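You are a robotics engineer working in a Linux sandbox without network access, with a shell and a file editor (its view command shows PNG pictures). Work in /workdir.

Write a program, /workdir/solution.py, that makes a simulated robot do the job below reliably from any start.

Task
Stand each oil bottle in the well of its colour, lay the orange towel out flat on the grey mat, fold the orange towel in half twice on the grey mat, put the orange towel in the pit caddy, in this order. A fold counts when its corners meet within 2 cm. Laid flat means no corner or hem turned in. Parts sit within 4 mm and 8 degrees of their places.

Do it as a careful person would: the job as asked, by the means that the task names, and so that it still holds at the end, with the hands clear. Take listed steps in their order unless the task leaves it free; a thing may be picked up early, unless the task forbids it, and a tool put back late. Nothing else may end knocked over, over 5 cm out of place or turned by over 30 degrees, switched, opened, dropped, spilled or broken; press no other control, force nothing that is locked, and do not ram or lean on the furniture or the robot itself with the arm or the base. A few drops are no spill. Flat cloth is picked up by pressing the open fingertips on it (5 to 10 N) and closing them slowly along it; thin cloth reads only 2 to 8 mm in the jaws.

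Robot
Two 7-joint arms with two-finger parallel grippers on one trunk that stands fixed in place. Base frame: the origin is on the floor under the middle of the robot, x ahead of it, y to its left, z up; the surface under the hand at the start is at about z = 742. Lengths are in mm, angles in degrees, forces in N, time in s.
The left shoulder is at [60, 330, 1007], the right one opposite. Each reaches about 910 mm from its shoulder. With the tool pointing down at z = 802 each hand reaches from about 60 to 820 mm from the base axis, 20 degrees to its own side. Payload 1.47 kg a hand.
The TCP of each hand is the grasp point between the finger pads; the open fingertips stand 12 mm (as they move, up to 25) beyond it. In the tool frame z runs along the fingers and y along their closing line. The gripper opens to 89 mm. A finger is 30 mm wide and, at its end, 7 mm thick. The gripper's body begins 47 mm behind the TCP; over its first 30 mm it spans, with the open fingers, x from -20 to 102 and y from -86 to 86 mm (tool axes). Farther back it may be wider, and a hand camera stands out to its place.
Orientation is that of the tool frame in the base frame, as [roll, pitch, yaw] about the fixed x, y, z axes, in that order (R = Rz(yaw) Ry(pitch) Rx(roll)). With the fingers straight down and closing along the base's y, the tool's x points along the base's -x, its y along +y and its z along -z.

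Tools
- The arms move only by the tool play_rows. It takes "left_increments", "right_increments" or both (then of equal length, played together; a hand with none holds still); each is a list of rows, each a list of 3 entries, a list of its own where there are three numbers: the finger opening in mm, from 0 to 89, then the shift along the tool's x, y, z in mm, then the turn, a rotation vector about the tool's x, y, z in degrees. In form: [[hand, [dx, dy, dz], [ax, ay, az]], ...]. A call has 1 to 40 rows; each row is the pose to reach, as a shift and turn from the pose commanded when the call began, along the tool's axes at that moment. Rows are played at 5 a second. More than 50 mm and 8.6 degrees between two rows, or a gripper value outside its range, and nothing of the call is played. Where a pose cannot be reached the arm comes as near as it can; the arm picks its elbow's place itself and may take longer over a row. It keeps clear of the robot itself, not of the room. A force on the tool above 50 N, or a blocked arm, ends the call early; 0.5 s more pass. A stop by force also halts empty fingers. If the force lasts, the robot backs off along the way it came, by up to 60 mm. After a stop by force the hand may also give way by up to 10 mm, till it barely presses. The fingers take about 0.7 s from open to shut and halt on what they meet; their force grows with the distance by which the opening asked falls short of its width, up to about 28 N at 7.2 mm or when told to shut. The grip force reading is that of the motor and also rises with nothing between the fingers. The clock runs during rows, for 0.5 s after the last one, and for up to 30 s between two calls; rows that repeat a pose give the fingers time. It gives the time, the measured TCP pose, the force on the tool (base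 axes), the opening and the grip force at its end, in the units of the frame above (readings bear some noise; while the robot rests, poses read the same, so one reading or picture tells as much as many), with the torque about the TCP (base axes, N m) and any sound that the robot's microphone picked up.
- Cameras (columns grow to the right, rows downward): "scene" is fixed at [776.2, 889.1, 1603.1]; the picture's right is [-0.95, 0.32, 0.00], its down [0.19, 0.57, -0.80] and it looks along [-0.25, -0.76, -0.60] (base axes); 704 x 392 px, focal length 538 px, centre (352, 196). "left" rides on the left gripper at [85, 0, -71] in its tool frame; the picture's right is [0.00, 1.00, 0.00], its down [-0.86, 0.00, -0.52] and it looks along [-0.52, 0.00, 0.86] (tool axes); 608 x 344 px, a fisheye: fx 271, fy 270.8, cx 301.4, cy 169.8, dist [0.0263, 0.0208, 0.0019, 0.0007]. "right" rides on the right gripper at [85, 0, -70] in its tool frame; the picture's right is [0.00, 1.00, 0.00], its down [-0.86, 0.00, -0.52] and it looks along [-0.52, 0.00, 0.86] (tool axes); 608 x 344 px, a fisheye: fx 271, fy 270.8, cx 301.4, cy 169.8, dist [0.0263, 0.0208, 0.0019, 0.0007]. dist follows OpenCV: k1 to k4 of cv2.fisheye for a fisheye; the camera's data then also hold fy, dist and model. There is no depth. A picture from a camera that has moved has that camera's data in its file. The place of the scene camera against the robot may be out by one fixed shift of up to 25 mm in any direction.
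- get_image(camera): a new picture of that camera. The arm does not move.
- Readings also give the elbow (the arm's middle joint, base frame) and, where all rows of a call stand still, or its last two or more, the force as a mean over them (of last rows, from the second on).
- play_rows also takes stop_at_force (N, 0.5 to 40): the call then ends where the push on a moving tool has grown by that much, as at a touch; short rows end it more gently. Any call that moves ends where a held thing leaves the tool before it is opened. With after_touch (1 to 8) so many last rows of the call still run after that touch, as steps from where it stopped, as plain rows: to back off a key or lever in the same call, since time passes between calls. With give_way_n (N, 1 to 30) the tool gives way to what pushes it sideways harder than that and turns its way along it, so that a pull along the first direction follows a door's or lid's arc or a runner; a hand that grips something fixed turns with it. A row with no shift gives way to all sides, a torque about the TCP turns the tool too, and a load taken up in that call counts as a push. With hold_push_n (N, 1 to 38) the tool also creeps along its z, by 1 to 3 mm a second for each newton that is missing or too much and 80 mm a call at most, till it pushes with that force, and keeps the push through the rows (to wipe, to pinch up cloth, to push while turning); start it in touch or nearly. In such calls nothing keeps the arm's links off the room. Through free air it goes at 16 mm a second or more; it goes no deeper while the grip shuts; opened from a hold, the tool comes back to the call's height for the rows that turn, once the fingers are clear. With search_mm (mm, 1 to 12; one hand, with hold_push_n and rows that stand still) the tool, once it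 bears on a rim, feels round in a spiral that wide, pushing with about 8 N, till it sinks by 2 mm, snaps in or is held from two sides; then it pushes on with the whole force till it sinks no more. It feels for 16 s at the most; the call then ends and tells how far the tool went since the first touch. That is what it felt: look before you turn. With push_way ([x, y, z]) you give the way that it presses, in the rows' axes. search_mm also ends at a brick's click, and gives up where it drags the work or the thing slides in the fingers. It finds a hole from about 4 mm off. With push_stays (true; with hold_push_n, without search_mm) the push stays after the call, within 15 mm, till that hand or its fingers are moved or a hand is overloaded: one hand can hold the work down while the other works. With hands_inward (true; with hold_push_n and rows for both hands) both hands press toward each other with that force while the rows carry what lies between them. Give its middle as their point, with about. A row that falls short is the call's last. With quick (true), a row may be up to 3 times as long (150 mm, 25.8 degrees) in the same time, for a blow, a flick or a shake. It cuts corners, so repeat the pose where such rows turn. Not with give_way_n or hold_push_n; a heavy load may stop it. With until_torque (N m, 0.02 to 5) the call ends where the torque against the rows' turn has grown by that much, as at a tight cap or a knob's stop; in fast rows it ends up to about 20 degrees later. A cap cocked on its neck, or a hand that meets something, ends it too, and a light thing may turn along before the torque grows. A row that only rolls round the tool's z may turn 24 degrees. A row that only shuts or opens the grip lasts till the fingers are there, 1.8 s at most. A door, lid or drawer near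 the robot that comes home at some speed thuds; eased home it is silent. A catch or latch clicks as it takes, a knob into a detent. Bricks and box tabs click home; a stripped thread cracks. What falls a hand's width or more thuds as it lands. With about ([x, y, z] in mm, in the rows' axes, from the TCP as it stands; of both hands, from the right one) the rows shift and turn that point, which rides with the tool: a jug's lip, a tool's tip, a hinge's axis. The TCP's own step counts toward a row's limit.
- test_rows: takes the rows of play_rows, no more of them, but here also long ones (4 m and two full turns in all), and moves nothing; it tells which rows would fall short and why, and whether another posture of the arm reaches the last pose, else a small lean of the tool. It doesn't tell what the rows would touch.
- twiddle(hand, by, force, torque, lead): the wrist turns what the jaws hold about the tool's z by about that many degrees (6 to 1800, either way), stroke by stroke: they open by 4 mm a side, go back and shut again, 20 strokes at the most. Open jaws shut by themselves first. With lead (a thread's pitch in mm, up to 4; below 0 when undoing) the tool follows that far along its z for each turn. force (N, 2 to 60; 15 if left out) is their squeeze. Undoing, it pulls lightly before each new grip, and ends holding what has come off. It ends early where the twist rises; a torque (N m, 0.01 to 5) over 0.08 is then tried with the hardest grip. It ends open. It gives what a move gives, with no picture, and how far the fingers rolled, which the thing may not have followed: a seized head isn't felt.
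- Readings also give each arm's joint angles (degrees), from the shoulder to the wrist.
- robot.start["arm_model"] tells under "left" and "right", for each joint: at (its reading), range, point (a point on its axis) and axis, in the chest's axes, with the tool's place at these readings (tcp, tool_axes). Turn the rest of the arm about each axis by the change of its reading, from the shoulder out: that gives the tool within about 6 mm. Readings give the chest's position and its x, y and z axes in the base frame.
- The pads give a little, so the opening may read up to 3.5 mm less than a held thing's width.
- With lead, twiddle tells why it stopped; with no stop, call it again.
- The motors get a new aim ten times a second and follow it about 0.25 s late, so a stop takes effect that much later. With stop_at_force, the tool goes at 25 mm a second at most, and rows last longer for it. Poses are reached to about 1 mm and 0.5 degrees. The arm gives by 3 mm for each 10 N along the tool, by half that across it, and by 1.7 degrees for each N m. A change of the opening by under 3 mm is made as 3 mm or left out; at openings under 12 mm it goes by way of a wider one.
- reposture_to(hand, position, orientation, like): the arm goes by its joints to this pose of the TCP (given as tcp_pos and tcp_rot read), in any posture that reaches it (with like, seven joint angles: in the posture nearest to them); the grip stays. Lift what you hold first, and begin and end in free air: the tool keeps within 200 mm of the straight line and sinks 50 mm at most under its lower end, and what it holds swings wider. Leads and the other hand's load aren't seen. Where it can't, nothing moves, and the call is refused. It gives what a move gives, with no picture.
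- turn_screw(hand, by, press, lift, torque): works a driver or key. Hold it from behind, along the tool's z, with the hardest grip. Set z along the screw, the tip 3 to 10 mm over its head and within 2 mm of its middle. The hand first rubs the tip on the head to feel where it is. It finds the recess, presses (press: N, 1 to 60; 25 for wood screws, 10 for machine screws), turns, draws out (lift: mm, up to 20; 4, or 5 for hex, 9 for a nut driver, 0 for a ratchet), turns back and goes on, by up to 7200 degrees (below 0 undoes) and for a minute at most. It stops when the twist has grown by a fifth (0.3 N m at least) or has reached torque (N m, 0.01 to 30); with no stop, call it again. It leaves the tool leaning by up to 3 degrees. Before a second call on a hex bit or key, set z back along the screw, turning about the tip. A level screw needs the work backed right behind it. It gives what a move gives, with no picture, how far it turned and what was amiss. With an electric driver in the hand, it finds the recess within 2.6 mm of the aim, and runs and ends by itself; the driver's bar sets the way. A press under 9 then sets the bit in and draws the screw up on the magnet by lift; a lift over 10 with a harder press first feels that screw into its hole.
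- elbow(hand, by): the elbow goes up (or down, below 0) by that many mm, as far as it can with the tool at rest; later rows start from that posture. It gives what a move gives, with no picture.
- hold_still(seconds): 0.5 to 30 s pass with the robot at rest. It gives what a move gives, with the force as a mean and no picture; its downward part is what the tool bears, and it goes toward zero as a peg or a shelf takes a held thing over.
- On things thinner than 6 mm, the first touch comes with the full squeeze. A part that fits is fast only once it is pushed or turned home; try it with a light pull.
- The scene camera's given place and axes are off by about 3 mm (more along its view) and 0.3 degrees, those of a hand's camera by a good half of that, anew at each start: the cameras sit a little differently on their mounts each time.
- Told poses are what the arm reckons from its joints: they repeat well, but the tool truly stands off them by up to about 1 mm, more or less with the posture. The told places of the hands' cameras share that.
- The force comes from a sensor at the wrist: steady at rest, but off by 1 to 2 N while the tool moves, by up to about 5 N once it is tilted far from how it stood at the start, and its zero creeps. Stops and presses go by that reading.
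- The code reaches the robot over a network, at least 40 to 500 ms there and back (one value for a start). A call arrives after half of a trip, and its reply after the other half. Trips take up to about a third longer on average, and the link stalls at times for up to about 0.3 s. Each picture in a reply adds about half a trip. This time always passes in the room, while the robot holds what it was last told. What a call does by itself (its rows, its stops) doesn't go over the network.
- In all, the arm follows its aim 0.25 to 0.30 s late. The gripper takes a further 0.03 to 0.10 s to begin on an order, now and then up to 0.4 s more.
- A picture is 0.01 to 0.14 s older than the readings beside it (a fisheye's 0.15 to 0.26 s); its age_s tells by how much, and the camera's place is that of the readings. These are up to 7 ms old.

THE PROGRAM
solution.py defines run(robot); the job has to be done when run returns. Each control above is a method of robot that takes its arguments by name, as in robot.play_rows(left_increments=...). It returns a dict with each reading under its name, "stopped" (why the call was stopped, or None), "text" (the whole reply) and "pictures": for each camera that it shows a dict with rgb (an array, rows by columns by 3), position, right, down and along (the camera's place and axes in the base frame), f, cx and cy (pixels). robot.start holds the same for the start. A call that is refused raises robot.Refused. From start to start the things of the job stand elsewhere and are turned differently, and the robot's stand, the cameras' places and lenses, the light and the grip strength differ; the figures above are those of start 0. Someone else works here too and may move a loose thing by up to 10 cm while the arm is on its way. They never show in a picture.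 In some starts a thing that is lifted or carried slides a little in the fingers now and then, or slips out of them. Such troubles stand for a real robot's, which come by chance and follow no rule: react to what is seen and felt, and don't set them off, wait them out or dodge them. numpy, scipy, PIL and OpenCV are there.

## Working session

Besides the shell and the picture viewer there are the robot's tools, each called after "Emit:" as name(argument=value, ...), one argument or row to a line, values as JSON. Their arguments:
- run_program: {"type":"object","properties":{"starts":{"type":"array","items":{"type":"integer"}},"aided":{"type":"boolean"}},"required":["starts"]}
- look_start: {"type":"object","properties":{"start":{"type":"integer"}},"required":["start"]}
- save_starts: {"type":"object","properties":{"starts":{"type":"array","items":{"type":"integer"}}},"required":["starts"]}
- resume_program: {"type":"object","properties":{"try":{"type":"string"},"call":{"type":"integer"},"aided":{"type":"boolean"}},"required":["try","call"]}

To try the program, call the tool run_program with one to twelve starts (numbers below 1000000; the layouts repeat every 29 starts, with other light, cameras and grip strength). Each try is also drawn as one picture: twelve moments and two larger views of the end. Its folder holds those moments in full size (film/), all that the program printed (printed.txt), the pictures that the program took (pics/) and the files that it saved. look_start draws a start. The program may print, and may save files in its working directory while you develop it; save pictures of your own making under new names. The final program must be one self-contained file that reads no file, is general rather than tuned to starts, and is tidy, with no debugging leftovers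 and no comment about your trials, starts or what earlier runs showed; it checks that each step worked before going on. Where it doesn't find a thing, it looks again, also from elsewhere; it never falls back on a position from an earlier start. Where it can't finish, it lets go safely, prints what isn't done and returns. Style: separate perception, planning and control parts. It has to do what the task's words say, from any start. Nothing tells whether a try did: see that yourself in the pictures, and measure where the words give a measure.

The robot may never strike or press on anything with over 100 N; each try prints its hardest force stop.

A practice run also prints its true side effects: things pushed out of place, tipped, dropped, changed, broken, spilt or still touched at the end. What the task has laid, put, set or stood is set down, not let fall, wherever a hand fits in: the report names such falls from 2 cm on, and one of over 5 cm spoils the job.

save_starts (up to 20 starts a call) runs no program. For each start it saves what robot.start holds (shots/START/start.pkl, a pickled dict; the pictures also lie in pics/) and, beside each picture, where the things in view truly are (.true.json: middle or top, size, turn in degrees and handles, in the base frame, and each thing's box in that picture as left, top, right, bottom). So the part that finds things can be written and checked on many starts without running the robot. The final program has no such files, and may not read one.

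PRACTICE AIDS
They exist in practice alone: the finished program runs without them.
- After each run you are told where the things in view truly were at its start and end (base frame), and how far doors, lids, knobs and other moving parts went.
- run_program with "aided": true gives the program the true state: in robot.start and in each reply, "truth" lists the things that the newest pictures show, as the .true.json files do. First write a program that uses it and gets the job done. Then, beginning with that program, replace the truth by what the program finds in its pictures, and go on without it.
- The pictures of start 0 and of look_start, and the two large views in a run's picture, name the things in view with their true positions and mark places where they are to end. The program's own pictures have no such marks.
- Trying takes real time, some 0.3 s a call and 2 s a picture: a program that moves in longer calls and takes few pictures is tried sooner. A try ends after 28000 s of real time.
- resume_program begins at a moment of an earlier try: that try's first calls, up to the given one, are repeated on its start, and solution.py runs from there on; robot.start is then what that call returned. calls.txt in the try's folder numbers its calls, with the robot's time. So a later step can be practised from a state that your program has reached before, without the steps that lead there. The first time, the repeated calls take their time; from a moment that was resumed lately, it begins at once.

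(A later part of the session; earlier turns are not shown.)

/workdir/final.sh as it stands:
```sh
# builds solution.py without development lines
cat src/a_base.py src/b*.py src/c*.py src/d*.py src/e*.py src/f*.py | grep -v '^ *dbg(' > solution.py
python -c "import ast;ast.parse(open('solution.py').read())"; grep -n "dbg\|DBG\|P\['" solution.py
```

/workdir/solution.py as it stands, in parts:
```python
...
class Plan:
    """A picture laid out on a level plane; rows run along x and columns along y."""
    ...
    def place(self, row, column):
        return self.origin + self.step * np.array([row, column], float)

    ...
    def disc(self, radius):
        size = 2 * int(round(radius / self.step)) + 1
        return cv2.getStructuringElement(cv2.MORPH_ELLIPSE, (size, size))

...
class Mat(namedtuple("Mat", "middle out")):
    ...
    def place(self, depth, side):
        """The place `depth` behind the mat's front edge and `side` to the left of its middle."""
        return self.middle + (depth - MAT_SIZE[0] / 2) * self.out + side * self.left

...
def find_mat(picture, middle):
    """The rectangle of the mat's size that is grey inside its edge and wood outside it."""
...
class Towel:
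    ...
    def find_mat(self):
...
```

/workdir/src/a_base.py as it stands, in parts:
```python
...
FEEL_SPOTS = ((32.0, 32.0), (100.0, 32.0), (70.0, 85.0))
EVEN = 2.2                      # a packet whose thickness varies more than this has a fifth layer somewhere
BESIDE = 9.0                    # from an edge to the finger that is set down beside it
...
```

Emit:
run_program(
  starts=[268972,308186,620297,68324,755776,843256,961977,501331],
  aided=true,
)

```text
start 268972: the program ran to its end; ended at 446 s after 227 calls; force stops 0; side effects: none; picture: runs/092_start268972/film.png
truly, at the start (base frame, mm): pit caddy middle [671.0, 30.0, 761.0], turned -21.0 degrees; green capped oil middle [705.0, -38.0, 793.0], turned -21.0 degrees; yellow capped oil middle [601.0, 2.0, 793.0], turned -21.0 degrees; red capped oil middle [697.0, 19.0, 793.0], turned -21.0 degrees; blue capped oil middle [653.0, -18.0, 793.0], turned -21.0 degrees; purple capped oil middle [644.0, 38.0, 793.0], turned -21.0 degrees; orange towel middle [379.0, 120.0, 761.0], its own corners [[393.0, 127.0, 743.0], [472.0, 178.0, 758.0], [411.0, 195.0, 755.0], [423.0, -12.0, 743.0]], 28% lying open; grey mat top [565.0, -255.0, 741.0], turned 90.0 degrees; pit caddy top [678.0, 49.0, 745.0], turned 159.0 degrees
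truly, at the end (base frame, mm): pit caddy middle [671.0, 30.0, 761.0], turned -21.0 degrees; green capped oil middle [564.0, -50.0, 793.0], turned -10.0 degrees; yellow capped oil middle [597.0, -63.0, 793.0], turned -20.0 degrees; red capped oil middle [631.0, -76.0, 793.0], turned -15.0 degrees; blue capped oil middle [664.0, -89.0, 793.0], turned -11.0 degrees; purple capped oil middle [697.0, -101.0, 793.0], turned -15.0 degrees; orange towel middle [526.0, -292.0, 745.0], its own corners [[714.0, -420.0, 750.0], [711.0, -161.0, 750.0], [336.0, -172.0, 744.0], [339.0, -417.0, 745.0]], 99% lying open; grey mat top [565.0, -255.0, 741.0], turned 90.0 degrees; pit caddy top [678.0, 49.0, 745.0], turned 159.0 degrees; folded club t-shirt middle [446.0, -606.0, 771.0], turned -88.0 degrees; brown spares carton back bottom flap middle [595.0, 495.0, 751.0], turned to 0.0 degrees (shut 90.0, open 0.0); brown spares carton right bottom flap middle [599.0, 465.0, 744.0], turned to -0.0 degrees (shut 90.0, open 0.0); folded club t-shirt middle [456.0, -601.0, 750.0], turned -91.0 degrees; brown spares carton right wall middle [682.0, 465.0, 744.0], turned to 2.0 degrees (shut 90.0, open 0.0); brown spares carton back wall middle [682.0, 495.0, 751.0], turned to 178.0 degrees (shut 90.0, open 0.0); red tape gun middle [724.0, 302.0, 769.0], turned 10.0 degrees
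truly, parts that move: brown spares carton right bottom flap turns from 90 (shut) to 0 (open) degrees: -0 at the start, -0 to -0 on the way, -0 at the end; brown spares carton back bottom flap turns from 90 (shut) to 0 (open) degrees: 0 at the start, 0 to 0 on the way, 0 at the end; brown spares carton right wall turns from 90 (shut) to 0 (open) degrees: 2 at the start, 2 to 2 on the way, 2 at the end; brown spares carton back wall turns from 90 (shut) to 0 (open) degrees: 178 at the start, 178 to 178 on the way, 178 at the end; brown spares carton front bottom flap turns from 90 (shut) to 0 (open) degrees: 0 at the start, 0 to 0 on the way, 0 at the end; brown spares carton back top flap turns from 90 (shut) to 0 (open) degrees: 0 at the start, 0 to 0 on the way, 0 at the end; brown spares carton right top flap turns from 90 (shut) to 0 (open) degrees: -0 at the start, -0 to -0 on the way, -0 at the end
Not done: laying the towel flat, folding it twice, putting it in the caddy (late).

start 308186: the program ran to its end; ended at 433 s after 236 calls; force stops 0; side effects: none; picture: runs/092_start308186/film.png
truly, at the start (base frame, mm): pit caddy middle [639.0, 53.0, 760.0], turned -87.0 degrees; green capped oil middle [590.0, -5.0, 791.0], turned -87.0 degrees; yellow capped oil middle [584.0, 106.0, 791.0], turned -87.0 degrees; red capped oil middle [639.0, 25.0, 791.0], turned -87.0 degrees; blue capped oil middle [587.0, 51.0, 791.0], turned -87.0 degrees; purple capped oil middle [636.0, 81.0, 791.0], turned -87.0 degrees; orange towel middle [344.0, 18.0, 761.0], its own corners [[342.0, -12.0, 743.0], [445.0, 57.0, 749.0], [400.0, 90.0, 757.0], [358.0, -112.0, 766.0]], 28% lying open; grey mat top [515.0, -305.0, 741.0], turned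 90.0 degrees; pit caddy top [659.0, 54.0, 744.0], turned 93.0 degrees; red tape gun middle [674.0, 252.0, 769.0], turned 10.0 degrees; brown spares carton right bottom flap middle [549.0, 415.0, 744.0], turned to -0.0 degrees (shut 90.0, open 0.0); brown spares carton back bottom flap middle [545.0, 445.0, 751.0], turned to 0.0 degrees (shut 90.0, open 0.0); brown spares carton right wall middle [632.0, 415.0, 744.0], turned to 2.0 degrees (shut 90.0, open 0.0); brown spares carton back wall middle [632.0, 445.0, 751.0], turned to 178.0 degrees (shut 90.0, open 0.0)
truly, at the end (base frame, mm): pit caddy middle [639.0, 53.0, 760.0], turned -87.0 degrees; green capped oil middle [522.0, 118.0, 791.0], turned -87.0 degrees; yellow capped oil middle [524.0, 82.0, 791.0], turned -87.0 degrees; red capped oil middle [526.0, 48.0, 791.0], turned -94.0 degrees; blue capped oil middle [527.0, 11.0, 791.0], turned -87.0 degrees; purple capped oil middle [529.0, -24.0, 791.0], turned -87.0 degrees; orange towel middle [409.0, -193.0, 754.0], its own corners [[495.0, -144.0, 764.0], [491.0, -137.0, 744.0], [498.0, -130.0, 749.0], [502.0, -126.0, 758.0]], 28% lying open; grey mat top [515.0, -305.0, 741.0], turned 90.0 degrees; pit caddy top [659.0, 54.0, 744.0], turned 93.0 degrees; brown spares carton back bottom flap middle [545.0, 445.0, 751.0], turned to 0.0 degrees (shut 90.0, open 0.0); brown spares carton right bottom flap middle [549.0, 415.0, 744.0], turned to -0.0 degrees (shut 90.0, open 0.0); brown spares carton back wall middle [632.0, 445.0, 751.0], turned to 178.0 degrees (shut 90.0, open 0.0); brown spares carton right wall middle [632.0, 415.0, 744.0], turned to 2.0 degrees (shut 90.0, open 0.0); folded club t-shirt middle [395.0, -655.0, 771.0], turned -89.0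 degrees; red tape gun middle [674.0, 252.0, 769.0], turned 10.0 degrees; folded club t-shirt middle [405.0, -650.0, 750.0], turned -91.0 degrees
truly, parts that move: brown spares carton right bottom flap turns from 90 (shut) to 0 (open) degrees: -0 at the start, -0 to -0 on the way, -0 at the end; brown spares carton back bottom flap turns from 90 (shut) to 0 (open) degrees: 0 at the start, 0 to 0 on the way, 0 at the end; brown spares carton right wall turns from 90 (shut) to 0 (open) degrees: 2 at the start, 2 to 2 on the way, 2 at the end; brown spares carton back wall turns from 90 (shut) to 0 (open) degrees: 178 at the start, 178 to 178 on the way, 178 at the end; brown spares carton back top flap turns from 90 (shut) to 0 (open) degrees: 0 at the start, 0 to 0 on the way, 0 at the end; brown spares carton front bottom flap turns from 90 (shut) to 0 (open) degrees: 0 at the start, 0 to 0 on the way, 0 at the end
g13.6/263 g15.6/19 g11.2/19 g20.3/19 12.7 12.4 11.9 12.2 12.5 -1.0 Not done: folding it twice, putting it in the caddy (test end).

start 620297: the program ran to its end; ended at 605 s after 329 calls; force stops 0; side effects: none; picture: runs/092_start620297/film.png
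truly, at the start (base frame, mm): pit caddy middle [735.0, 143.0, 761.0], turned -123.0 degrees; green capped oil middle [661.0, 124.0, 793.0], turned -123.0 degrees; yellow capped oil middle [721.0, 218.0, 792.0], turned -123.0 degrees; red capped oil middle [718.0, 121.0, 793.0], turned -123.0 degrees; blue capped oil middle [691.0, 171.0, 792.0], turned -123.0 degrees; purple capped oil middle [748.0, 168.0, 792.0], turned -123.0 degrees; orange towel middle [370.0, 293.0, 762.0], its own corners [[397.0, 243.0, 743.0], [440.0, 370.0, 750.0], [379.0, 371.0, 763.0], [443.0, 230.0, 752.0]], 26% lying open; grey mat top [565.0, -155.0, 741.0], turned 90.0 degrees; pit caddy top [752.0, 132.0, 745.0], turned 57.0 degrees; red tape gun middle [724.0, 402.0, 769.0], turned 10.0 degrees; brown spares carton right bottom flap middle [600.0, 565.0, 744.0], turned to -0.0 degrees (shut 90.0, open 0.0); brown spares carton back bottom flap middle [596.0, 595.0, 751.0], turned to 0.0 degrees (shut 90.0, open 0.0); folded club t-shirt middle [445.0, -505.0, 771.0], turned -89.0 degrees; folded club t-shirt middle [455.0, -501.0, 750.0], turned -91.0 degrees; brown spares carton right wall middle [682.0, 565.0, 744.0], turned to 2.0 degrees (shut 90.0, open 0.0)
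truly, at the end (base frame, mm): pit caddy middle [735.0, 143.0, 761.0], turned -123.0 degrees; green capped oil middle [678.0, 264.0, 792.0], turned -123.0 degrees; yellow capped oil middle [658.0, 234.0, 792.0], turned -123.0 degrees; red capped oil middle [639.0, 205.0, 792.0], turned -122.0 degrees; blue capped oil middle [620.0, 174.0, 792.0], turned -123.0 degrees; purple capped oil middle [601.0, 145.0, 793.0], turned -53.0 degrees; orange towel middle [467.0, -52.0, 754.0], its own corners [[539.0, 19.0, 751.0], [558.0, 3.0, 750.0], [557.0, 14.0, 745.0], [566.0, -10.0, 762.0]], 28% lying open; grey mat top [565.0, -155.0, 741.0], turned 90.0 degrees; pit caddy top [752.0, 132.0, 745.0], turned 57.0 degrees; folded club t-shirt middle [445.0, -505.0, 771.0], turned -89.0 degrees; folded club t-shirt middle [455.0, -501.0, 750.0], turned -91.0 degrees; brown spares carton right bottom flap middle [600.0, 565.0, 744.0], turned to -0.0 degrees (shut 90.0, open 0.0); red tape gun middle [724.0, 402.0, 769.0], turned 10.0 degrees; brown spares carton back bottom flap middle [596.0, 595.0, 751.0], turned to 0.0 degrees (shut 90.0, open 0.0); brown spares carton right wall middle [682.0, 565.0, 744.0], turned to 2.0 degrees (shut 90.0, open 0.0); brown spares carton back wall middle [682.0, 595.0, 751.0], turned to 178.0 degrees (shut 90.0, open 0.0)
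truly, parts that move: brown spares carton right bottom flap turns from 90 (shut) to 0 (open) degrees: -0 at the start, -0 to -0 on the way, -0 at the end; brown spares carton back bottom flap turns from 90 (shut) to 0 (open) degrees: 0 at the start, 0 to 0 on the way, 0 at the end; brown spares carton right wall turns from 90 (shut) to 0 (open) degrees: 2 at the start, 2 to 2 on the way, 2 at the end; brown spares carton back wall turns from 90 (shut) to 0 (open) degrees: 178 at the start, 178 to 178 on the way, 178 at the end; brown spares carton back top flap turns from 90 (shut) to 0 (open) degrees: 0 at the start, 0 to 0 on the way, 0 at the end; brown spares carton right top flap turns from 90 (shut) to 0 (open) degrees: -0 at the start, -0 to -0 on the way, -0 at the end
g23.6/264 g18.8/40 g13.5/40 g26.6/40 12.1 11.7 12.0 12.1 13.1 -1.8 Not done: folding it twice, putting it in the caddy (test end).

start 68324: the program ran to its end; ended at 465 s after 244 calls; force stops 0; side effects: none; picture: runs/092_start68324/film.png
truly, at the start (base frame, mm): pit caddy middle [676.0, 47.0, 760.0], turned -89.0 degrees; green capped oil middle [625.0, -11.0, 791.0], turned -89.0 degrees; yellow capped oil middle [622.0, 101.0, 791.0], turned -89.0 degrees; red capped oil middle [674.0, 19.0, 791.0], turned -89.0 degrees; blue capped oil middle [624.0, 45.0, 791.0], turned -89.0 degrees; purple capped oil middle [673.0, 75.0, 791.0], turned -89.0 degrees; orange towel middle [386.0, 120.0, 760.0], its own corners [[385.0, 91.0, 743.0], [489.0, 131.0, 750.0], [405.0, 220.0, 757.0], [407.0, 7.0, 743.0]], 27% lying open; grey mat top [565.0, -305.0, 741.0], turned 90.0 degrees; pit caddy top [696.0, 47.0, 744.0], turned 91.0 degrees
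truly, at the end (base frame, mm): pit caddy middle [676.0, 47.0, 760.0], turned -89.0 degrees; green capped oil middle [560.0, 114.0, 791.0], turned -88.0 degrees; yellow capped oil middle [561.0, 80.0, 791.0], turned -89.0 degrees; red capped oil middle [562.0, 45.0, 791.0], turned -88.0 degrees; blue capped oil middle [563.0, 9.0, 791.0], turned -89.0 degrees; purple capped oil middle [564.0, -27.0, 791.0], turned -88.0 degrees; orange towel middle [443.0, -189.0, 754.0], its own corners [[531.0, -139.0, 762.0], [525.0, -134.0, 744.0], [534.0, -121.0, 748.0], [535.0, -132.0, 758.0]], 27% lying open; grey mat top [565.0, -305.0, 741.0], turned 90.0 degrees; pit caddy top [696.0, 47.0, 744.0], turned 91.0 degrees; brown spares carton back bottom flap middle [595.0, 445.0, 751.0], turned to 0.0 degrees (shut 90.0, open 0.0); brown spares carton right bottom flap middle [599.0, 415.0, 744.0], turned to -0.0 degrees (shut 90.0, open 0.0); brown spares carton back wall middle [682.0, 445.0, 751.0], turned to 178.0 degrees (shut 90.0, open 0.0); folded club t-shirt middle [445.0, -655.0, 771.0], turned -89.0 degrees; brown spares carton right wall middle [682.0, 415.0, 744.0], turned to 2.0 degrees (shut 90.0, open 0.0); folded club t-shirt middle [455.0, -650.0, 750.0], turned -91.0 degrees; brown spares carton left bottom flap middle [599.0, 615.0, 748.0], turned to 0.0 degrees (shut 90.0, open 0.0)
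truly, parts that move: brown spares carton back bottom flap turns from 90 (shut) to 0 (open) degrees: 0 at the start, 0 to 0 on the way, 0 at the end; brown spares carton right bottom flap turns from 90 (shut) to 0 (open) degrees: -0 at the start, -0 to -0 on the way, -0 at the end; brown spares carton back wall turns from 90 (shut) to 0 (open) degrees: 178 at the start, 178 to 178 on the way, 178 at the end; brown spares carton right wall turns from 90 (shut) to 0 (open) degrees: 2 at the start, 2 to 2 on the way, 2 at the end; brown spares carton front bottom flap turns from 90 (shut) to 0 (open) degrees: 0 at the start, 0 to 0 on the way, 0 at the end; brown spares carton back top flap turns from 90 (shut) to 0 (open) degrees: 0 at the start, 0 to 0 on the way, 0 at the end; brown spares carton left bottom flap turns from 90 (shut) to 0 (open) degrees: 0 at the start, 0 to 0 on the way, 0 at the end; brown spares carton right top flap turns from 90 (shut) to 0 (open) degrees: -0 at the start, -0 to -0 on the way, -0 at the end
g14.7/269 g14.2/17 g7.4/17 g15.9/17 12.8 12.9 12.9 12.0 14.1 0.3 Not done: folding it twice, putting it in the caddy (test end).

start 755776: the program ran to its end; ended at 448 s after 208 calls; force stops 0; side effects: none; picture: runs/092_start755776/film.png
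truly, at the start (base frame, mm): pit caddy middle [524.0, 37.0, 761.0], turned -166.0 degrees; green capped oil middle [457.0, 74.0, 792.0], turned -166.0 degrees; yellow capped oil middle [566.0, 101.0, 792.0], turned -166.0 degrees; red capped oil middle [496.0, 32.0, 793.0], turned -166.0 degrees; blue capped oil middle [512.0, 87.0, 792.0], turned -166.0 degrees; purple capped oil middle [551.0, 46.0, 793.0], turned -166.0 degrees; orange towel middle [243.0, 109.0, 760.0], its own corners [[240.0, 72.0, 743.0], [345.0, 126.0, 749.0], [304.0, 156.0, 759.0], [268.0, 2.0, 743.0]], 28% lying open; grey mat top [465.0, -255.0, 741.0], turned 90.0 degrees; pit caddy top [529.0, 17.0, 745.0], turned 14.0 degrees; red tape gun middle [624.0, 302.0, 769.0], turned 10.0 degrees; brown spares carton right bottom flap middle [499.0, 465.0, 744.0], turned to -0.0 degrees (shut 90.0, open 0.0); brown spares carton back bottom flap middle [495.0, 495.0, 751.0], turned to 0.0 degrees (shut 90.0, open 0.0); brown spares carton right wall middle [582.0, 465.0, 744.0], turned to 2.0 degrees (shut 90.0, open 0.0); brown spares carton back wall middle [582.0, 495.0, 751.0], turned to 178.0 degrees (shut 90.0, open 0.0)
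truly, at the end (base frame, mm): pit caddy middle [524.0, 37.0, 761.0], turned -166.0 degrees; green capped oil middle [566.0, 165.0, 792.0], turned -166.0 degrees; yellow capped oil middle [531.0, 156.0, 792.0], turned -166.0 degrees; red capped oil middle [497.0, 148.0, 792.0], turned -159.0 degrees; blue capped oil middle [462.0, 139.0, 792.0], turned -166.0 degrees; purple capped oil middle [428.0, 131.0, 792.0], turned -166.0 degrees; orange towel middle [427.0, -278.0, 745.0], its own corners [[238.0, -397.0, 744.0], [239.0, -153.0, 744.0], [614.0, -149.0, 744.0], [613.0, -409.0, 744.0]], 100% lying open; grey mat top [465.0, -255.0, 741.0], turned 90.0 degrees; pit caddy top [529.0, 17.0, 745.0], turned 14.0 degrees; brown spares carton right bottom flap middle [499.0, 465.0, 744.0], turned to -0.0 degrees (shut 90.0, open 0.0); brown spares carton back bottom flap middle [495.0, 495.0, 751.0], turned to 0.0 degrees (shut 90.0, open 0.0); brown spares carton right wall middle [582.0, 465.0, 744.0], turned to 2.0 degrees (shut 90.0, open 0.0); brown spares carton back wall middle [582.0, 495.0, 751.0], turned to 178.0 degrees (shut 90.0, open 0.0); red tape gun middle [624.0, 302.0, 769.0], turned 10.0 degrees; folded club t-shirt middle [345.0, -605.0, 771.0], turned -89.0 degrees; folded club t-shirt middle [355.0, -601.0, 750.0], turned -91.0 degrees
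truly, parts that move: brown spares carton right bottom flap turns from 90 (shut) to 0 (open) degrees: -0 at the start, -0 to -0 on the way, -0 at the end; brown spares carton back bottom flap turns from 90 (shut) to 0 (open) degrees: 0 at the start, 0 to 0 on the way, 0 at the end; brown spares carton right wall turns from 90 (shut) to 0 (open) degrees: 2 at the start, 2 to 2 on the way, 2 at the end; brown spares carton back wall turns from 90 (shut) to 0 (open) degrees: 178 at the start, 178 to 178 on the way, 178 at the end; brown spares carton back top flap turns from 90 (shut) to 0 (open) degrees: 0 at the start, 0 to 0 on the way, 0 at the end; brown spares carton front bottom flap turns from 90 (shut) to 0 (open) degrees: 0 at the start, 0 to 0 on the way, 0 at the end; brown spares carton right top flap turns from 90 (shut) to 0 (open) degrees: -0 at the start, -0 to -0 on the way, -0 at the end
Not done: laying the towel flat, folding it twice, putting it in the caddy (late).

start 843256: the program ran to its end; ended at 587 s after 400 calls; force stops 0; side effects: none; picture: runs/092_start843256/film.png
truly, at the start (base frame, mm): pit caddy middle [686.0, 209.0, 761.0], turned -179.0 degrees; green capped oil middle [630.0, 260.0, 792.0], turned -179.0 degrees; yellow capped oil middle [742.0, 261.0, 792.0], turned -179.0 degrees; red capped oil middle [658.0, 211.0, 792.0], turned -179.0 degrees; blue capped oil middle [686.0, 261.0, 792.0], turned -179.0 degrees; purple capped oil middle [714.0, 211.0, 792.0], turned -179.0 degrees; orange towel middle [322.0, 205.0, 761.0], its own corners [[341.0, 183.0, 743.0], [385.0, 288.0, 750.0], [255.0, 205.0, 766.0], [421.0, 112.0, 744.0]], 28% lying open; grey mat top [465.0, -105.0, 741.0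], turned 90.0 degrees; pit caddy top [686.0, 189.0, 745.0], turned 1.0 degrees; red tape gun middle [624.0, 452.0, 769.0], turned 10.0 degrees; brown spares carton right bottom flap middle [500.0, 615.0, 744.0], turned to -0.0 degrees (shut 90.0, open 0.0); brown spares carton back bottom flap middle [496.0, 645.0, 751.0], turned to 0.0 degrees (shut 90.0, open 0.0); brown spares carton right wall middle [582.0, 615.0, 744.0], turned to 2.0 degrees (shut 90.0, open 0.0); brown spares carton back wall middle [582.0, 645.0, 751.0], turned to 178.0 degrees (shut 90.0, open 0.0); brown spares carton back top flap middle [668.0, 645.0, 751.0], turned to 0.0 degrees (shut 90.0, open 0.0); brown spares carton front bottom flap middle [496.0, 785.0, 742.0], turned to 0.0 degrees (shut 90.0, open 0.0)
truly, at the end (base frame, mm): pit caddy middle [686.0, 209.0, 761.0], turned -179.0 degrees; green capped oil middle [755.0, 324.0, 792.0], turned -179.0 degrees; yellow capped oil middle [721.0, 324.0, 792.0], turned -179.0 degrees; red capped oil middle [685.0, 323.0, 792.0], turned -179.0 degrees; blue capped oil middle [649.0, 323.0, 792.0], turned -179.0 degrees; purple capped oil middle [614.0, 323.0, 792.0], turned -179.0 degrees; orange towel middle [364.0, 4.0, 753.0], its own corners [[454.0, 66.0, 753.0], [456.0, 68.0, 747.0], [448.0, 59.0, 744.0], [455.0, 50.0, 764.0]], 28% lying open; grey mat top [465.0, -105.0, 741.0], turned 90.0 degrees; pit caddy top [686.0, 189.0, 745.0], turned 1.0 degrees; folded club t-shirt middle [345.0, -455.0, 771.0], turned -89.0 degrees; folded club t-shirt middle [355.0, -451.0, 750.0], turned -91.0 degrees; red tape gun middle [624.0, 452.0, 769.0], turned 10.0 degrees; teal club t-shirt middle [636.0, -451.0, 766.0], its own corners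 (two of the hem, then the upper outer ends) [[644.0, -433.0, 741.0], [585.0, -467.0, 741.0], [549.0, -489.0, 745.0], [709.0, -385.0, 741.0]], the middle of its top edge [521.0, -451.0, 741.0], 24% lying open; brown spares carton right bottom flap middle [500.0, 615.0, 744.0], turned to -0.0 degrees (shut 90.0, open 0.0); brown spares carton right wall middle [582.0, 615.0, 744.0], turned to 2.0 degrees (shut 90.0, open 0.0); brown spares carton back bottom flap middle [496.0, 645.0, 751.0], turned to 0.0 degrees (shut 90.0, open 0.0)
truly, parts that move: brown spares carton right bottom flap turns from 90 (shut) to 0 (open) degrees: -0 at the start, -0 to -0 on the way, -0 at the end; brown spares carton back bottom flap turns from 90 (shut) to 0 (open) degrees: 0 at the start, 0 to 0 on the way, 0 at the end; brown spares carton right wall turns from 90 (shut) to 0 (open) degrees: 2 at the start, 2 to 2 on the way, 2 at the end; brown spares carton back wall turns from 90 (shut) to 0 (open) degrees: 178 at the start, 178 to 178 on the way, 178 at the end; brown spares carton back top flap turns from 90 (shut) to 0 (open) degrees: 0 at the start, 0 to 0 on the way, 0 at the end; brown spares carton front bottom flap turns from 90 (shut) to 0 (open) degrees: 0 at the start, 0 to 0 on the way, 0 at the end; brown spares carton right top flap turns from 90 (shut) to 0 (open) degrees: -0 at the start, -0 to -0 on the way, -0 at the end
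g12.0/265 g11.7/16 g11.1/16 g15.7/16 14.1 14.1 13.8 13.6 14.1 -0.3 Not done: folding it twice, putting it in the caddy (test end).

start 961977: the program ran to its end; ended at 522 s after 284 calls; force stops 0; side effects: none; picture: runs/092_start961977/film.png
truly, at the start (base frame, mm): pit caddy middle [645.0, 30.0, 761.0], turned 76.0 degrees; green capped oil middle [709.0, 72.0, 792.0], turned 76.0 degrees; yellow capped oil middle [682.0, -37.0, 793.0], turned 76.0 degrees; red capped oil middle [653.0, 57.0, 792.0], turned 76.0 degrees; blue capped oil middle [695.0, 18.0, 793.0], turned 76.0 degrees; purple capped oil middle [640.0, 2.0, 793.0], turned 76.0 degrees; orange towel middle [337.0, 67.0, 762.0], its own corners [[342.0, 25.0, 743.0], [422.0, 111.0, 755.0], [384.0, 154.0, 772.0], [397.0, -41.0, 744.0]], 26% lying open; grey mat top [515.0, -255.0, 741.0], turned 90.0 degrees; pit caddy top [625.0, 34.0, 745.0], turned -104.0 degrees; red tape gun middle [674.0, 302.0, 769.0], turned 10.0 degrees; brown spares carton right bottom flap middle [549.0, 465.0, 744.0], turned to -0.0 degrees (shut 90.0, open 0.0); brown spares carton back bottom flap middle [545.0, 495.0, 751.0], turned to 0.0 degrees (shut 90.0, open 0.0); brown spares carton right wall middle [632.0, 465.0, 744.0], turned to 2.0 degrees (shut 90.0, open 0.0); brown spares carton back wall middle [632.0, 495.0, 751.0], turned to 178.0 degrees (shut 90.0, open 0.0)
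truly, at the end (base frame, mm): pit caddy middle [645.0, 30.0, 761.0], turned 76.0 degrees; green capped oil middle [739.0, -65.0, 793.0], turned 89.0 degrees; yellow capped oil middle [748.0, -31.0, 793.0], turned 92.0 degrees; red capped oil middle [755.0, 3.0, 793.0], turned 88.0 degrees; blue capped oil middle [765.0, 38.0, 793.0], turned 92.0 degrees; purple capped oil middle [773.0, 73.0, 792.0], turned 92.0 degrees; orange towel middle [418.0, -147.0, 754.0], its own corners [[505.0, -95.0, 764.0], [502.0, -92.0, 744.0], [509.0, -81.0, 749.0], [510.0, -88.0, 761.0]], 28% lying open; grey mat top [515.0, -255.0, 741.0], turned 90.0 degrees; pit caddy top [626.0, 34.0, 745.0], turned -104.0 degrees; brown spares carton right bottom flap middle [549.0, 465.0, 744.0], turned to -0.0 degrees (shut 90.0, open 0.0); brown spares carton back bottom flap middle [545.0, 495.0, 751.0], turned to 0.0 degrees (shut 90.0, open 0.0); folded club t-shirt middle [395.0, -605.0, 771.0], turned -89.0 degrees; brown spares carton right wall middle [632.0, 465.0, 744.0], turned to 2.0 degrees (shut 90.0, open 0.0); brown spares carton back wall middle [632.0, 495.0, 751.0], turned to 178.0 degrees (shut 90.0, open 0.0); folded club t-shirt middle [405.0, -600.0, 750.0], turned -91.0 degrees; red tape gun middle [674.0, 302.0, 769.0], turned 10.0 degrees
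truly, parts that move: brown spares carton right bottom flap turns from 90 (shut) to 0 (open) degrees: -0 at the start, -0 to -0 on the way, -0 at the end; brown spares carton back bottom flap turns from 90 (shut) to 0 (open) degrees: 0 at the start, 0 to 0 on the way, 0 at the end; brown spares carton right wall turns from 90 (shut) to 0 (open) degrees: 2 at the start, 2 to 2 on the way, 2 at the end; brown spares carton back wall turns from 90 (shut) to 0 (open) degrees: 178 at the start, 178 to 178 on the way, 178 at the end; brown spares carton back top flap turns from 90 (shut) to 0 (open) degrees: 0 at the start, 0 to 0 on the way, 0 at the end; brown spares carton front bottom flap turns from 90 (shut) to 0 (open) degrees: 0 at the start, 0 to 0 on the way, 0 at the end; brown spares carton right top flap turns from 90 (shut) to 0 (open) degrees: -0 at the start, -0 to -0 on the way, -0 at the end
g10.8/267 g10.2/13 g6.2/13 g13.9/13 13.3 13.1 13.0 12.8 15.0 -0.8 Not done: folding it twice, putting it in the caddy (test end).

start 501331: the program ran to its end; ended at 498 s after 276 calls; force stops 0; side effects: none; picture: runs/092_start501331/film.png
truly, at the start (base frame, mm): pit caddy middle [716.0, 80.0, 761.0], turned -100.0 degrees; green capped oil middle [655.0, 34.0, 793.0], turned -100.0 degrees; yellow capped oil middle [674.0, 144.0, 792.0], turned -100.0 degrees; red capped oil middle [709.0, 53.0, 793.0], turned -100.0 degrees; blue capped oil middle [664.0, 89.0, 792.0], turned -100.0 degrees; purple capped oil middle [719.0, 108.0, 792.0], turned -100.0 degrees; orange towel middle [318.0, 158.0, 761.0], its own corners [[328.0, 154.0, 743.0], [415.0, 205.0, 757.0], [381.0, 230.0, 794.0], [320.0, 6.0, 751.0]], 27% lying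 open; grey mat top [515.0, -255.0, 741.0], turned 90.0 degrees; pit caddy top [735.0, 76.0, 745.0], turned 80.0 degrees; red tape gun middle [674.0, 302.0, 769.0], turned 10.0 degrees; brown spares carton right bottom flap middle [549.0, 465.0, 744.0], turned to -0.0 degrees (shut 90.0, open 0.0); brown spares carton right wall middle [632.0, 465.0, 744.0], turned to 2.0 degrees (shut 90.0, open 0.0); brown spares carton back bottom flap middle [545.0, 495.0, 751.0], turned to 0.0 degrees (shut 90.0, open 0.0); brown spares carton back wall middle [632.0, 495.0, 751.0], turned to 178.0 degrees (shut 90.0, open 0.0); brown spares carton back top flap middle [718.0, 495.0, 751.0], turned to 0.0 degrees (shut 90.0, open 0.0)
truly, at the end (base frame, mm): pit caddy middle [715.0, 80.0, 761.0], turned -100.0 degrees; green capped oil middle [616.0, 170.0, 792.0], turned -100.0 degrees; yellow capped oil middle [610.0, 135.0, 792.0], turned -100.0 degrees; red capped oil middle [604.0, 100.0, 792.0], turned -178.0 degrees; blue capped oil middle [597.0, 65.0, 792.0], turned -100.0 degrees; purple capped oil middle [590.0, 30.0, 792.0], turned -100.0 degrees; orange towel middle [416.0, -145.0, 754.0], its own corners [[505.0, -94.0, 761.0], [499.0, -92.0, 744.0], [507.0, -78.0, 749.0], [513.0, -86.0, 757.0]], 28% lying open; grey mat top [515.0, -255.0, 741.0], turned 90.0 degrees; pit caddy top [735.0, 76.0, 745.0], turned 80.0 degrees; brown spares carton right bottom flap middle [549.0, 465.0, 744.0], turned to -0.0 degrees (shut 90.0, open 0.0); folded club t-shirt middle [395.0, -605.0, 771.0], turned -89.0 degrees; brown spares carton back bottom flap middle [545.0, 495.0, 751.0], turned to 0.0 degrees (shut 90.0, open 0.0); brown spares carton right wall middle [632.0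, 465.0, 744.0], turned to 2.0 degrees (shut 90.0, open 0.0); folded club t-shirt middle [405.0, -600.0, 750.0], turned -91.0 degrees; brown spares carton back wall middle [632.0, 495.0, 751.0], turned to 178.0 degrees (shut 90.0, open 0.0); red tape gun middle [674.0, 302.0, 769.0], turned 10.0 degrees
truly, parts that move: brown spares carton right bottom flap turns from 90 (shut) to 0 (open) degrees: -0 at the start, -0 to -0 on the way, -0 at the end; brown spares carton right wall turns from 90 (shut) to 0 (open) degrees: 2 at the start, 2 to 2 on the way, 2 at the end; brown spares carton back bottom flap turns from 90 (shut) to 0 (open) degrees: 0 at the start, 0 to 0 on the way, 0 at the end; brown spares carton back wall turns from 90 (shut) to 0 (open) degrees: 178 at the start, 178 to 178 on the way, 178 at the end; brown spares carton back top flap turns from 90 (shut) to 0 (open) degrees: 0 at the start, 0 to 0 on the way, 0 at the end; brown spares carton left bottom flap turns from 90 (shut) to 0 (open) degrees: 0 at the start, 0 to 0 on the way, 0 at the end; brown spares carton front bottom flap turns from 90 (shut) to 0 (open) degrees: 0 at the start, 0 to 0 on the way, 0 at the end; brown spares carton right top flap turns from 90 (shut) to 0 (open) degrees: -0 at the start, -0 to -0 on the way, -0 at the end
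g18.8/271 g19.5/16 g13.1/16 g14.7/16 12.5 12.0 12.0 12.0 13.2 -1.9 Not done: folding it twice, putting it in the caddy (test end).
```

```bash
cd /workdir && sed -i 's/FEEL_SPOTS = .*/FEEL_SPOTS = ((32.0, 32.0), (100.0, 32.0), (100.0, 85.0))/; s/^EVEN = 2.2 /EVEN = 1.9 /' src/a_base.py && sh final.sh; cat runs/091_start555555/pics/1380_right.json; echo; sed -n 1,75p src/b_see.py; sed -n 1,200p src/c_plan.py | grep -n "def \|^[A-Z]"
```

```text
{"position": [435.8, -155.7, 1222.6], "right": [-0.0046, -0.9983, 0.0575], "down": [-0.9522, 0.022, 0.3047], "along": [-0.3054, -0.0534, -0.9507], "f": 271.0, "cx": 301.4, "cy": 169.8, "fy": 270.8, "dist": [0.0263, 0.0208, 0.0019, 0.0007], "model": "fisheye", "age_s": 0.209}
# ======================================================================================
# Perception
# ======================================================================================

def gripper_mask(picture, tool):
    """Pixels that the hand's own fingers and body may cover."""
    half = tool.grip / 2
    reach = TIP - 13.0 * (tool.grip / OPEN) ** 3
    boxes = [((-22, 24), (-70, 70), (-75, -50))]
    for side in (-1, 1):
        boxes.append(((-17, 17), (side * (half - 3), side * (half + 12)), (-25, reach + 3)))
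        boxes.append(((-17, 19), (side * (half - 3), side * (half + 24)), (-50, reach - 32)))
    mask = np.zeros(picture["rgb"].shape[:2], np.uint8)
    for xs, ys, zs in boxes:
        points = [(x, y, z) for x in xs for y in np.linspace(*ys, 5) for z in zs]
        pixels = project(picture, tool.pos + rotation(tool).apply(points))
        cv2.fillConvexPoly(mask, cv2.convexHull(np.int32(np.clip(pixels, -2000, 2000))), 1)
    return mask


def sample(picture, points):
    """Colours (0 to 1) at a grid of points, and where the camera really sees them."""
    pixels = project(picture, points).astype(np.float32)
    columns, rows = pixels[..., 0], pixels[..., 1]
    rgb = cv2.remap(picture["rgb"], columns, rows, cv2.INTER_LINEAR).astype(np.float32) / 255
    seen = cv2.remap(1 - picture["covered"], columns, rows, cv2.INTER_NEAREST) > 0
    seen &= np.hypot(columns - picture["cx"], rows - picture["cy"]) < 1.13 * picture["f"]
    return rgb, seen


class Plan:
    """A picture laid out on a level plane; rows run along x and columns along y."""

    def __init__(self, picture, middle, half, z, step):
        self.picture, self.step, self.z = picture, step, z
        half = np.broadcast_to(half, 2)
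        self.origin = np.asarray(middle, float)[:2] - half
        x, y = np.meshgrid(*[o + np.arange(0, 2 * h + step / 2, step)
                             for o, h in zip(self.origin, half)], indexing="ij")
        self.xy = np.dstack([x, y])
        self.rgb, self.seen = sample(picture, np.dstack([x, y, np.full_like(x, z)]))
        self.hue, self.saturation, self.value = cv2.split(cv2.cvtColor(self.rgb, cv2.COLOR_RGB2HSV))

    def place(self, row, column):
        return self.origin + self.step * np.array([row, column], float)

    def at(self, layer, xy):
        """Values of a layer at places; 0 off the plan."""
        index = (np.asarray(xy, float).reshape(1, -1, 2) - self.origin) / self.step
        index = index.astype(np.float32)
        values = cv2.remap(np.float32(layer), index[..., 1], index[..., 0], cv2.INTER_LINEAR)
        return values.reshape(np.shape(xy)[:-1])

    def disc(self, radius):
        size = 2 * int(round(radius / self.step)) + 1
        return cv2.getStructuringElement(cv2.MORPH_ELLIPSE, (size, size))

    def coloured(self, colour):
        least = 0.55 if colour == "yellow" else 0.38
        width = 11.0 if colour in ("red", "yellow") else 28.0
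        return ((np.abs(wrap(self.hue - HUES[colour])) < width) & (self.saturation > least)
                & (self.value > 0.06) & self.seen)


def circle(radius, count=24):
    return radius * np.array([way(a) for a in np.arange(count) * 360.0 / count])


# -------------------------------------------------------------------- bottles and caddy

Ring = namedtuple("Ring", "xy colour")


def band_kernel(step, inner, outer, facing=0.0, span=180.0):
    """Averages over a ring, or over its arc within `span` of a heading."""
5:def bearing(hand, xy):
10:def roll(hand, pose):
15:def wrist_of(hand, pose):
21:def stretch(hand, pose):
27:def strain(hand, pose):
32:def easiest(hand, poses):
42:def within_reach(hand, pose):
49:def drawn_in(hand, pose, limit=FULL_STRETCH):
57:def view_pose(hand, xy, height, yaw=None):
62:    def tilted(extra):
70:def rest_pose(hand):
74:def blend(hand, a, b, share):
81:def rows_needed(hand, a, b, step):
90:Grip = namedtuple("Grip", "depth height width opening release turns pitches")
91:Grip.__doc__ = """Where a bottle is held: how far beyond the TCP and how high over its foot; its width there;
93:BY_BODY = Grip(0.0, 66.0, 26.0, 46.0, 42.0, (0.0, 180.0), range(0, 21, 5))
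94:BY_CAP = Grip(17.0, 80.0, 18.0, 38.0, 26.0, (90.0, -90.0), range(15, 41, 5))
95:OVER_BOTTLES = BOTTLE_HEIGHT + 8.0      # lift that takes a held bottle over the others
99:    def pose(self, xy, yaw, lift, opening):
106:def finger_room(xy, yaw, opening, others):
113:def plan_bottle(caddy, bottle, colour, others):
```

```bash
cd /workdir && cat > dev/shirt.py <<'E'
import sys,glob,json,cv2,numpy as np
sys.path.insert(0,'/workdir')
from solution import *
def load(f):
    p=json.load(open(f[:-4]+'.json'))
    for k in ('position','right','down','along'): p[k]=np.array(p[k],float)
    p['rgb']=cv2.imread(f)[...,::-1].copy(); p['covered']=np.zeros(p['rgb'].shape[:2],np.uint8); return p
def files(d): return sorted(glob.glob(d+'/pics/*_right.png'),key=lambda f:int(f.split('/')[-1].split('_')[0]))
if __name__=='__main__':
  d=sys.argv[1]; c=np.array(eval(sys.argv[2]),float); prev=None
  for f in files(d)[1:]:
    p=load(f)
    if p['position'][2]<1190: continue
    pl=Plan(p,c,(150,130),775.,2.)
    m=np.uint8((np.abs(pl.hue-185)<30)&(pl.saturation>0.3)); m=cv2.morphologyEx(m,cv2.MORPH_CLOSE,pl.disc(20))
    cs=cv2.findContours(m,cv2.RETR_EXTERNAL,cv2.CHAIN_APPROX_NONE)[0]
    if not cs: continue
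    k=max(cs,key=cv2.contourArea); (a,b),sz,ang=cv2.minAreaRect(k)
    print(f.split('/')[-1][:-10],np.round(pl.place(b,a)).astype(int).tolist(),round((ang+45)%90-45),end='; ')
E
python3 dev/shirt.py runs/091_start555555 "(345,-555)"; echo; echo; grep -h . /dev/null; ls runs/091_start218954/pics | wc -l; python3 - <<'E'
import sys; sys.path.insert(0,'/workdir/dev')
from shirt import *
f=files('/workdir/runs/091_start218954')[1]; print(f,find_mat(load(f),(560,-230)))
E
```

```text
113 [352, -545] 0; 152 [349, -547] -1; 181 [349, -547] -1; 212 [350, -548] -2; 215 [344, -547] 0; 218 [349, -547] -2; 220 [349, -548] -2; 344 [346, -545] -1; 375 [350, -547] -3; 403 [350, -547] -2; 431 [349, -547] 0; 487 [347, -545] -1; 516 [345, -544] 0; 542 [348, -547] -1; 571 [346, -545] -1; 602 [350, -547] -2; 628 [349, -547] -1; 657 [350, -547] -2; 688 [349, -545] -1; 716 [350, -547] -2; 743 [350, -547] -2; 770 [350, -548] -3; 795 [349, -547] -1; 823 [350, -547] -3; 883 [345, -538] 4; 913 [349, -548] -1; 941 [346, -546] 0; 971 [350, -551] -3; 999 [351, -553] -3; 1024 [352, -551] -2; 1052 [351, -552] -3; 1108 [347, -548] -2; 1136 [352, -552] -2; 1165 [347, -548] -2; 1198 [351, -552] -2; 1224 [350, -551] -3; 1250 [352, -552] -4; 1276 [352, -552] -3; 1304 [352, -552] -2; 1330 [350, -553] -3; 1356 [350, -552] -3; 1380 [347, -550] -2; 1393 [348, -550] -2; 1421 [350, -552] -2; 1423 [347, -552] -2; 1436 [348, -551] -2; 1463 [351, -551] -4; 1488 [352, -551] -3; 1491 [351, -553] -3; 1505 [352, -552] -3; 1533 [348, -549] -2; 1565 [350, -551] -2; 1569 [347, -550] -2; 1597 [352, -553] -3; 1624 [350, -552] -2; 1649 [348, -548] -3; 1684 [352, -552] -3; 1710 [350, -552] -3; 1734 [352, -551] -3; 1762 [353, -557] -4; 1789 [355, -558] -4; 1812 [352, -555] -4; 1841 [355, -558] -4; 1853 [359, -560] -8; 

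158
/workdir/runs/091_start218954/pics/189_right.png Mat(middle=array([ 518., -155.]), out=array([1., 0.]))
```

```bash
cd /workdir && grep -n "class Caddy" -A42 src/b_see.py; sed -n 1,88p src/c_plan.py; tail -42 runs/091_start555555/calls.txt | tr '\n' ';'; echo; awk 'NR>=1674 && NR<=1712' runs/091_start555555/calls.txt | tr '\n' ';'
```

```text
169:class Caddy(namedtuple("Caddy", "middle row side order")):
170-    """`middle` is the middle well, `row` the direction in which the wells follow `order`,
171-    and `side` says whether the tray lies to the left (1) or right (-1) of that direction."""
172-
173-    @property
174-    def inward(self):
175-        return self.side * left_of(self.row)
176-
177-    @property
178-    def tray(self):
179-        return self.middle + WELLS_TO_TRAY * self.inward
180-
181-    def well(self, colour):
182-        return self.middle + (self.order.index(colour) - 2) * WELL_PITCH * self.row
183-
184-    def outline(self, margin=0.0):
185-        centre = self.middle + WELLS_TO_MIDDLE * self.inward
186-        long, short = np.array(CADDY_SIZE) / 2 + margin
187-        return np.array([centre + a * long * self.inward + b * short * self.row
188-                         for a, b in ((-1, -1), (-1, 1), (1, 1), (1, -1))])
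189-
190-    def distance(self, xy):
191-        """How far a place lies outside the caddy; below 0 inside it."""
192-        return -cv2.pointPolygonTest(np.float32(self.outline()), (float(xy[0]), float(xy[1])), True)
193-
194-
195-def fit_row(places, indices):
196-    """Middle and direction of the row of wells through places with known numbers."""
197-    places, along = np.array(places), (np.array(indices) - 2.0) * WELL_PITCH
198-    row = unit((along - along.mean()) @ (places - places.mean(0)))
199-    return places.mean(0) - along.mean() * row, row
200-
201-
202-def find_row(rings):
203-    """Five rings in a row at the wells' pitch, in their order."""
204-    for first, last in combinations(rings, 2):
205-        if abs(norm(last.xy - first.xy) - 4 * WELL_PITCH) < 7:
206-            wanted = np.linspace(first.xy, last.xy, 5)
207-            row = [min(rings, key=lambda ring: norm(ring.xy - xy)) for xy in wanted]
208-            if all(norm(ring.xy - xy) < 3.5 for ring, xy in zip(row, wanted)):
209-                return row
210-    return None
211-
# ======================================================================================
# Planning
# ======================================================================================

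def bearing(hand, xy):
    """Heading from a hand's shoulder to a place."""
    return heading(np.asarray(xy)[:2] - SHOULDER[hand][:2])


def roll(hand, pose):
    """About the angle of the wrist's last joint; 0 with the camera away from the shoulder."""
    return wrap(pose.yaw - bearing(hand, pose.pos))


def wrist_of(hand, pose):
    """The way from the shoulder to the wrist, and the tool's z."""
    axis = rotation(pose).apply([0.0, 0.0, 1.0])
    return pose.pos - WRIST_TO_TCP * axis - SHOULDER[hand], axis


def stretch(hand, pose):
    """How far the arm has to reach for a pose."""
    wrist, axis = wrist_of(hand, pose)
    return float(np.hypot(wrist @ axis, norm(np.cross(wrist, axis)) - WRIST_OFFSET))


def strain(hand, pose):
    """By how much the wrist is too far from the shoulder or too near to it."""
    return max(stretch(hand, pose) - EASY_STRETCH, ELBOW_ROOM - norm(wrist_of(hand, pose)[0][:2]), 0.0)


def easiest(hand, poses):
    """The first of some poses that doesn't strain the arm, or else the one that does so least."""
    strained = []
    for pose in poses:
        if not strain(hand, pose):
            return pose
        strained.append(pose)
    return min(strained, key=lambda pose: strain(hand, pose))


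def within_reach(hand, pose):
    """Brings the fingertips to a pose's place, swung out or in just as far as the arm needs."""
    outward = way(bearing(hand, pose.pos))
    return easiest(hand, (by_fingertip(pose._replace(lean=pose.lean + extra * outward))
                          for extra in sorted(range(-36, 61, 3), key=abs)))


def drawn_in(hand, pose, limit=FULL_STRETCH):
    """The pose, moved toward the shoulder just as far as the arm needs."""
    inward = -way(bearing(hand, pose.pos))
    while stretch(hand, pose) > limit:
        pose = shifted(pose, 3.0 * inward)
    return pose


def view_pose(hand, xy, height, yaw=None):
    """Puts the hand's camera over a place on the table, or as nearly over it as it gets."""
    outward = bearing(hand, xy)
    yaw = outward if yaw is None else yaw

    def tilted(extra):
        pose = pose_at(xy, TABLE, yaw, OPEN, CLEAR_VIEW * way(yaw) + extra * way(outward))
        ray = rotation(pose).apply([*way(CLEAR_VIEW) @ [[0.0, 0.0, 1.0], [-1.0, 0.0, 0.0]]])
        return pose._replace(pos=pose.pos + ray * height / ray[2] - rotation(pose).apply(CAMERA_IN_TOOL))

    return drawn_in(hand, easiest(hand, map(tilted, sorted(range(-20, 50, 2), key=abs))), EASY_STRETCH)


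def rest_pose(hand):
    return pose_at((520.0, 400.0) if hand == "left" else (400.0, -450.0), 1080.0, 0.0, OPEN)


def blend(hand, a, b, share):
    """The pose part of the way from a to b; the wrist never rolls through its far side."""
    turn = roll(hand, b) - roll(hand, a) + wrap(bearing(hand, b.pos) - bearing(hand, a.pos))
    return Pose(a.pos + (b.pos - a.pos) * share, a.yaw + turn * share,
                a.lean + (b.lean - a.lean) * share, a.grip + (b.grip - a.grip) * share)


def rows_needed(hand, a, b, step):
    turn = blend(hand, a, b, 1.0).yaw - a.yaw
    slant = np.radians(max(norm(a.lean), norm(b.lean)))
    angle = np.hypot(turn, norm(b.lean - a.lean)) * (1 + 0.35 * slant)
    return int(np.ceil(max(norm(b.pos - a.pos) / step, angle / 7.8, 1.0)))


# ------------------------------------------------------------------------------ bottles
1754 3736.6 s play_rows;1755 3738.0 s reposture_to;1756 3739.6 s reposture_to;1757 3739.8 s get_image;1758 3743.7 s play_rows;1759 3745.7 s play_rows;1760 3747.2 s play_rows;1761 3750.8 s play_rows;1762 3754.3 s play_rows;1763 3756.1 s play_rows;1764 3758.8 s play_rows;1765 3761.7 s play_rows;1766 3763.7 s play_rows;1767 3767.7 s play_rows;1768 3769.2 s play_rows;1769 3769.5 s get_image;1770 3773.4 s play_rows;1771 3775.3 s play_rows;1772 3777.5 s play_rows;1773 3781.0 s play_rows;1774 3784.6 s play_rows;1775 3786.4 s play_rows;1776 3795.8 s play_rows;1777 3797.8 s play_rows;1778 3799.8 s play_rows;1779 3801.1 s play_rows;1780 3802.6 s play_rows;1781 3807.1 s play_rows;1782 3809.3 s play_rows;1783 3810.2 s play_rows;1784 3812.0 s hold_still;1785 3814.3 s play_rows;1786 3816.5 s play_rows;1787 3818.5 s play_rows;1788 3821.3 s play_rows;1789 3822.5 s play_rows;1790 3824.5 s play_rows;1791 3825.9 s play_rows;1792 3827.9 s play_rows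;1793 3832.3 s play_rows;1794 3833.6 s play_rows;1795 3835.0 s reposture_to;
1674 3559.8 s play_rows;1675 3561.8 s play_rows;1676 3564.6 s play_rows;1677 3567.2 s play_rows;1678 3568.6 s reposture_to;1679 3568.9 s get_image;1680 3572.2 s play_rows;1681 3574.6 s play_rows;1682 3576.8 s play_rows;1683 3580.5 s play_rows;1684 3584.0 s play_rows;1685 3585.8 s play_rows;1686 3590.8 s play_rows;1687 3592.8 s play_rows;1688 3594.6 s play_rows;1689 3595.9 s play_rows;1690 3597.7 s play_rows;1691 3601.0 s play_rows;1692 3604.2 s play_rows;1693 3606.8 s play_rows;1694 3608.2 s play_rows;1695 3610.7 s play_rows;1696 3611.8 s play_rows;1697 3614.6 s play_rows;1698 3615.5 s play_rows;1699 3617.5 s play_rows;1700 3620.3 s play_rows;1701 3622.1 s play_rows;1702 3624.4 s play_rows;1703 3626.0 s play_rows;1704 3627.5 s reposture_to;1705 3629.0 s reposture_to;1706 3629.2 s get_image;1707 3632.2 s play_rows;1708 3633.7 s play_rows;1709 3635.0 s play_rows;1710 3638.7 s play_rows;1711 3640.5 s play_rows;1712 3645.1 s play_rows;
```

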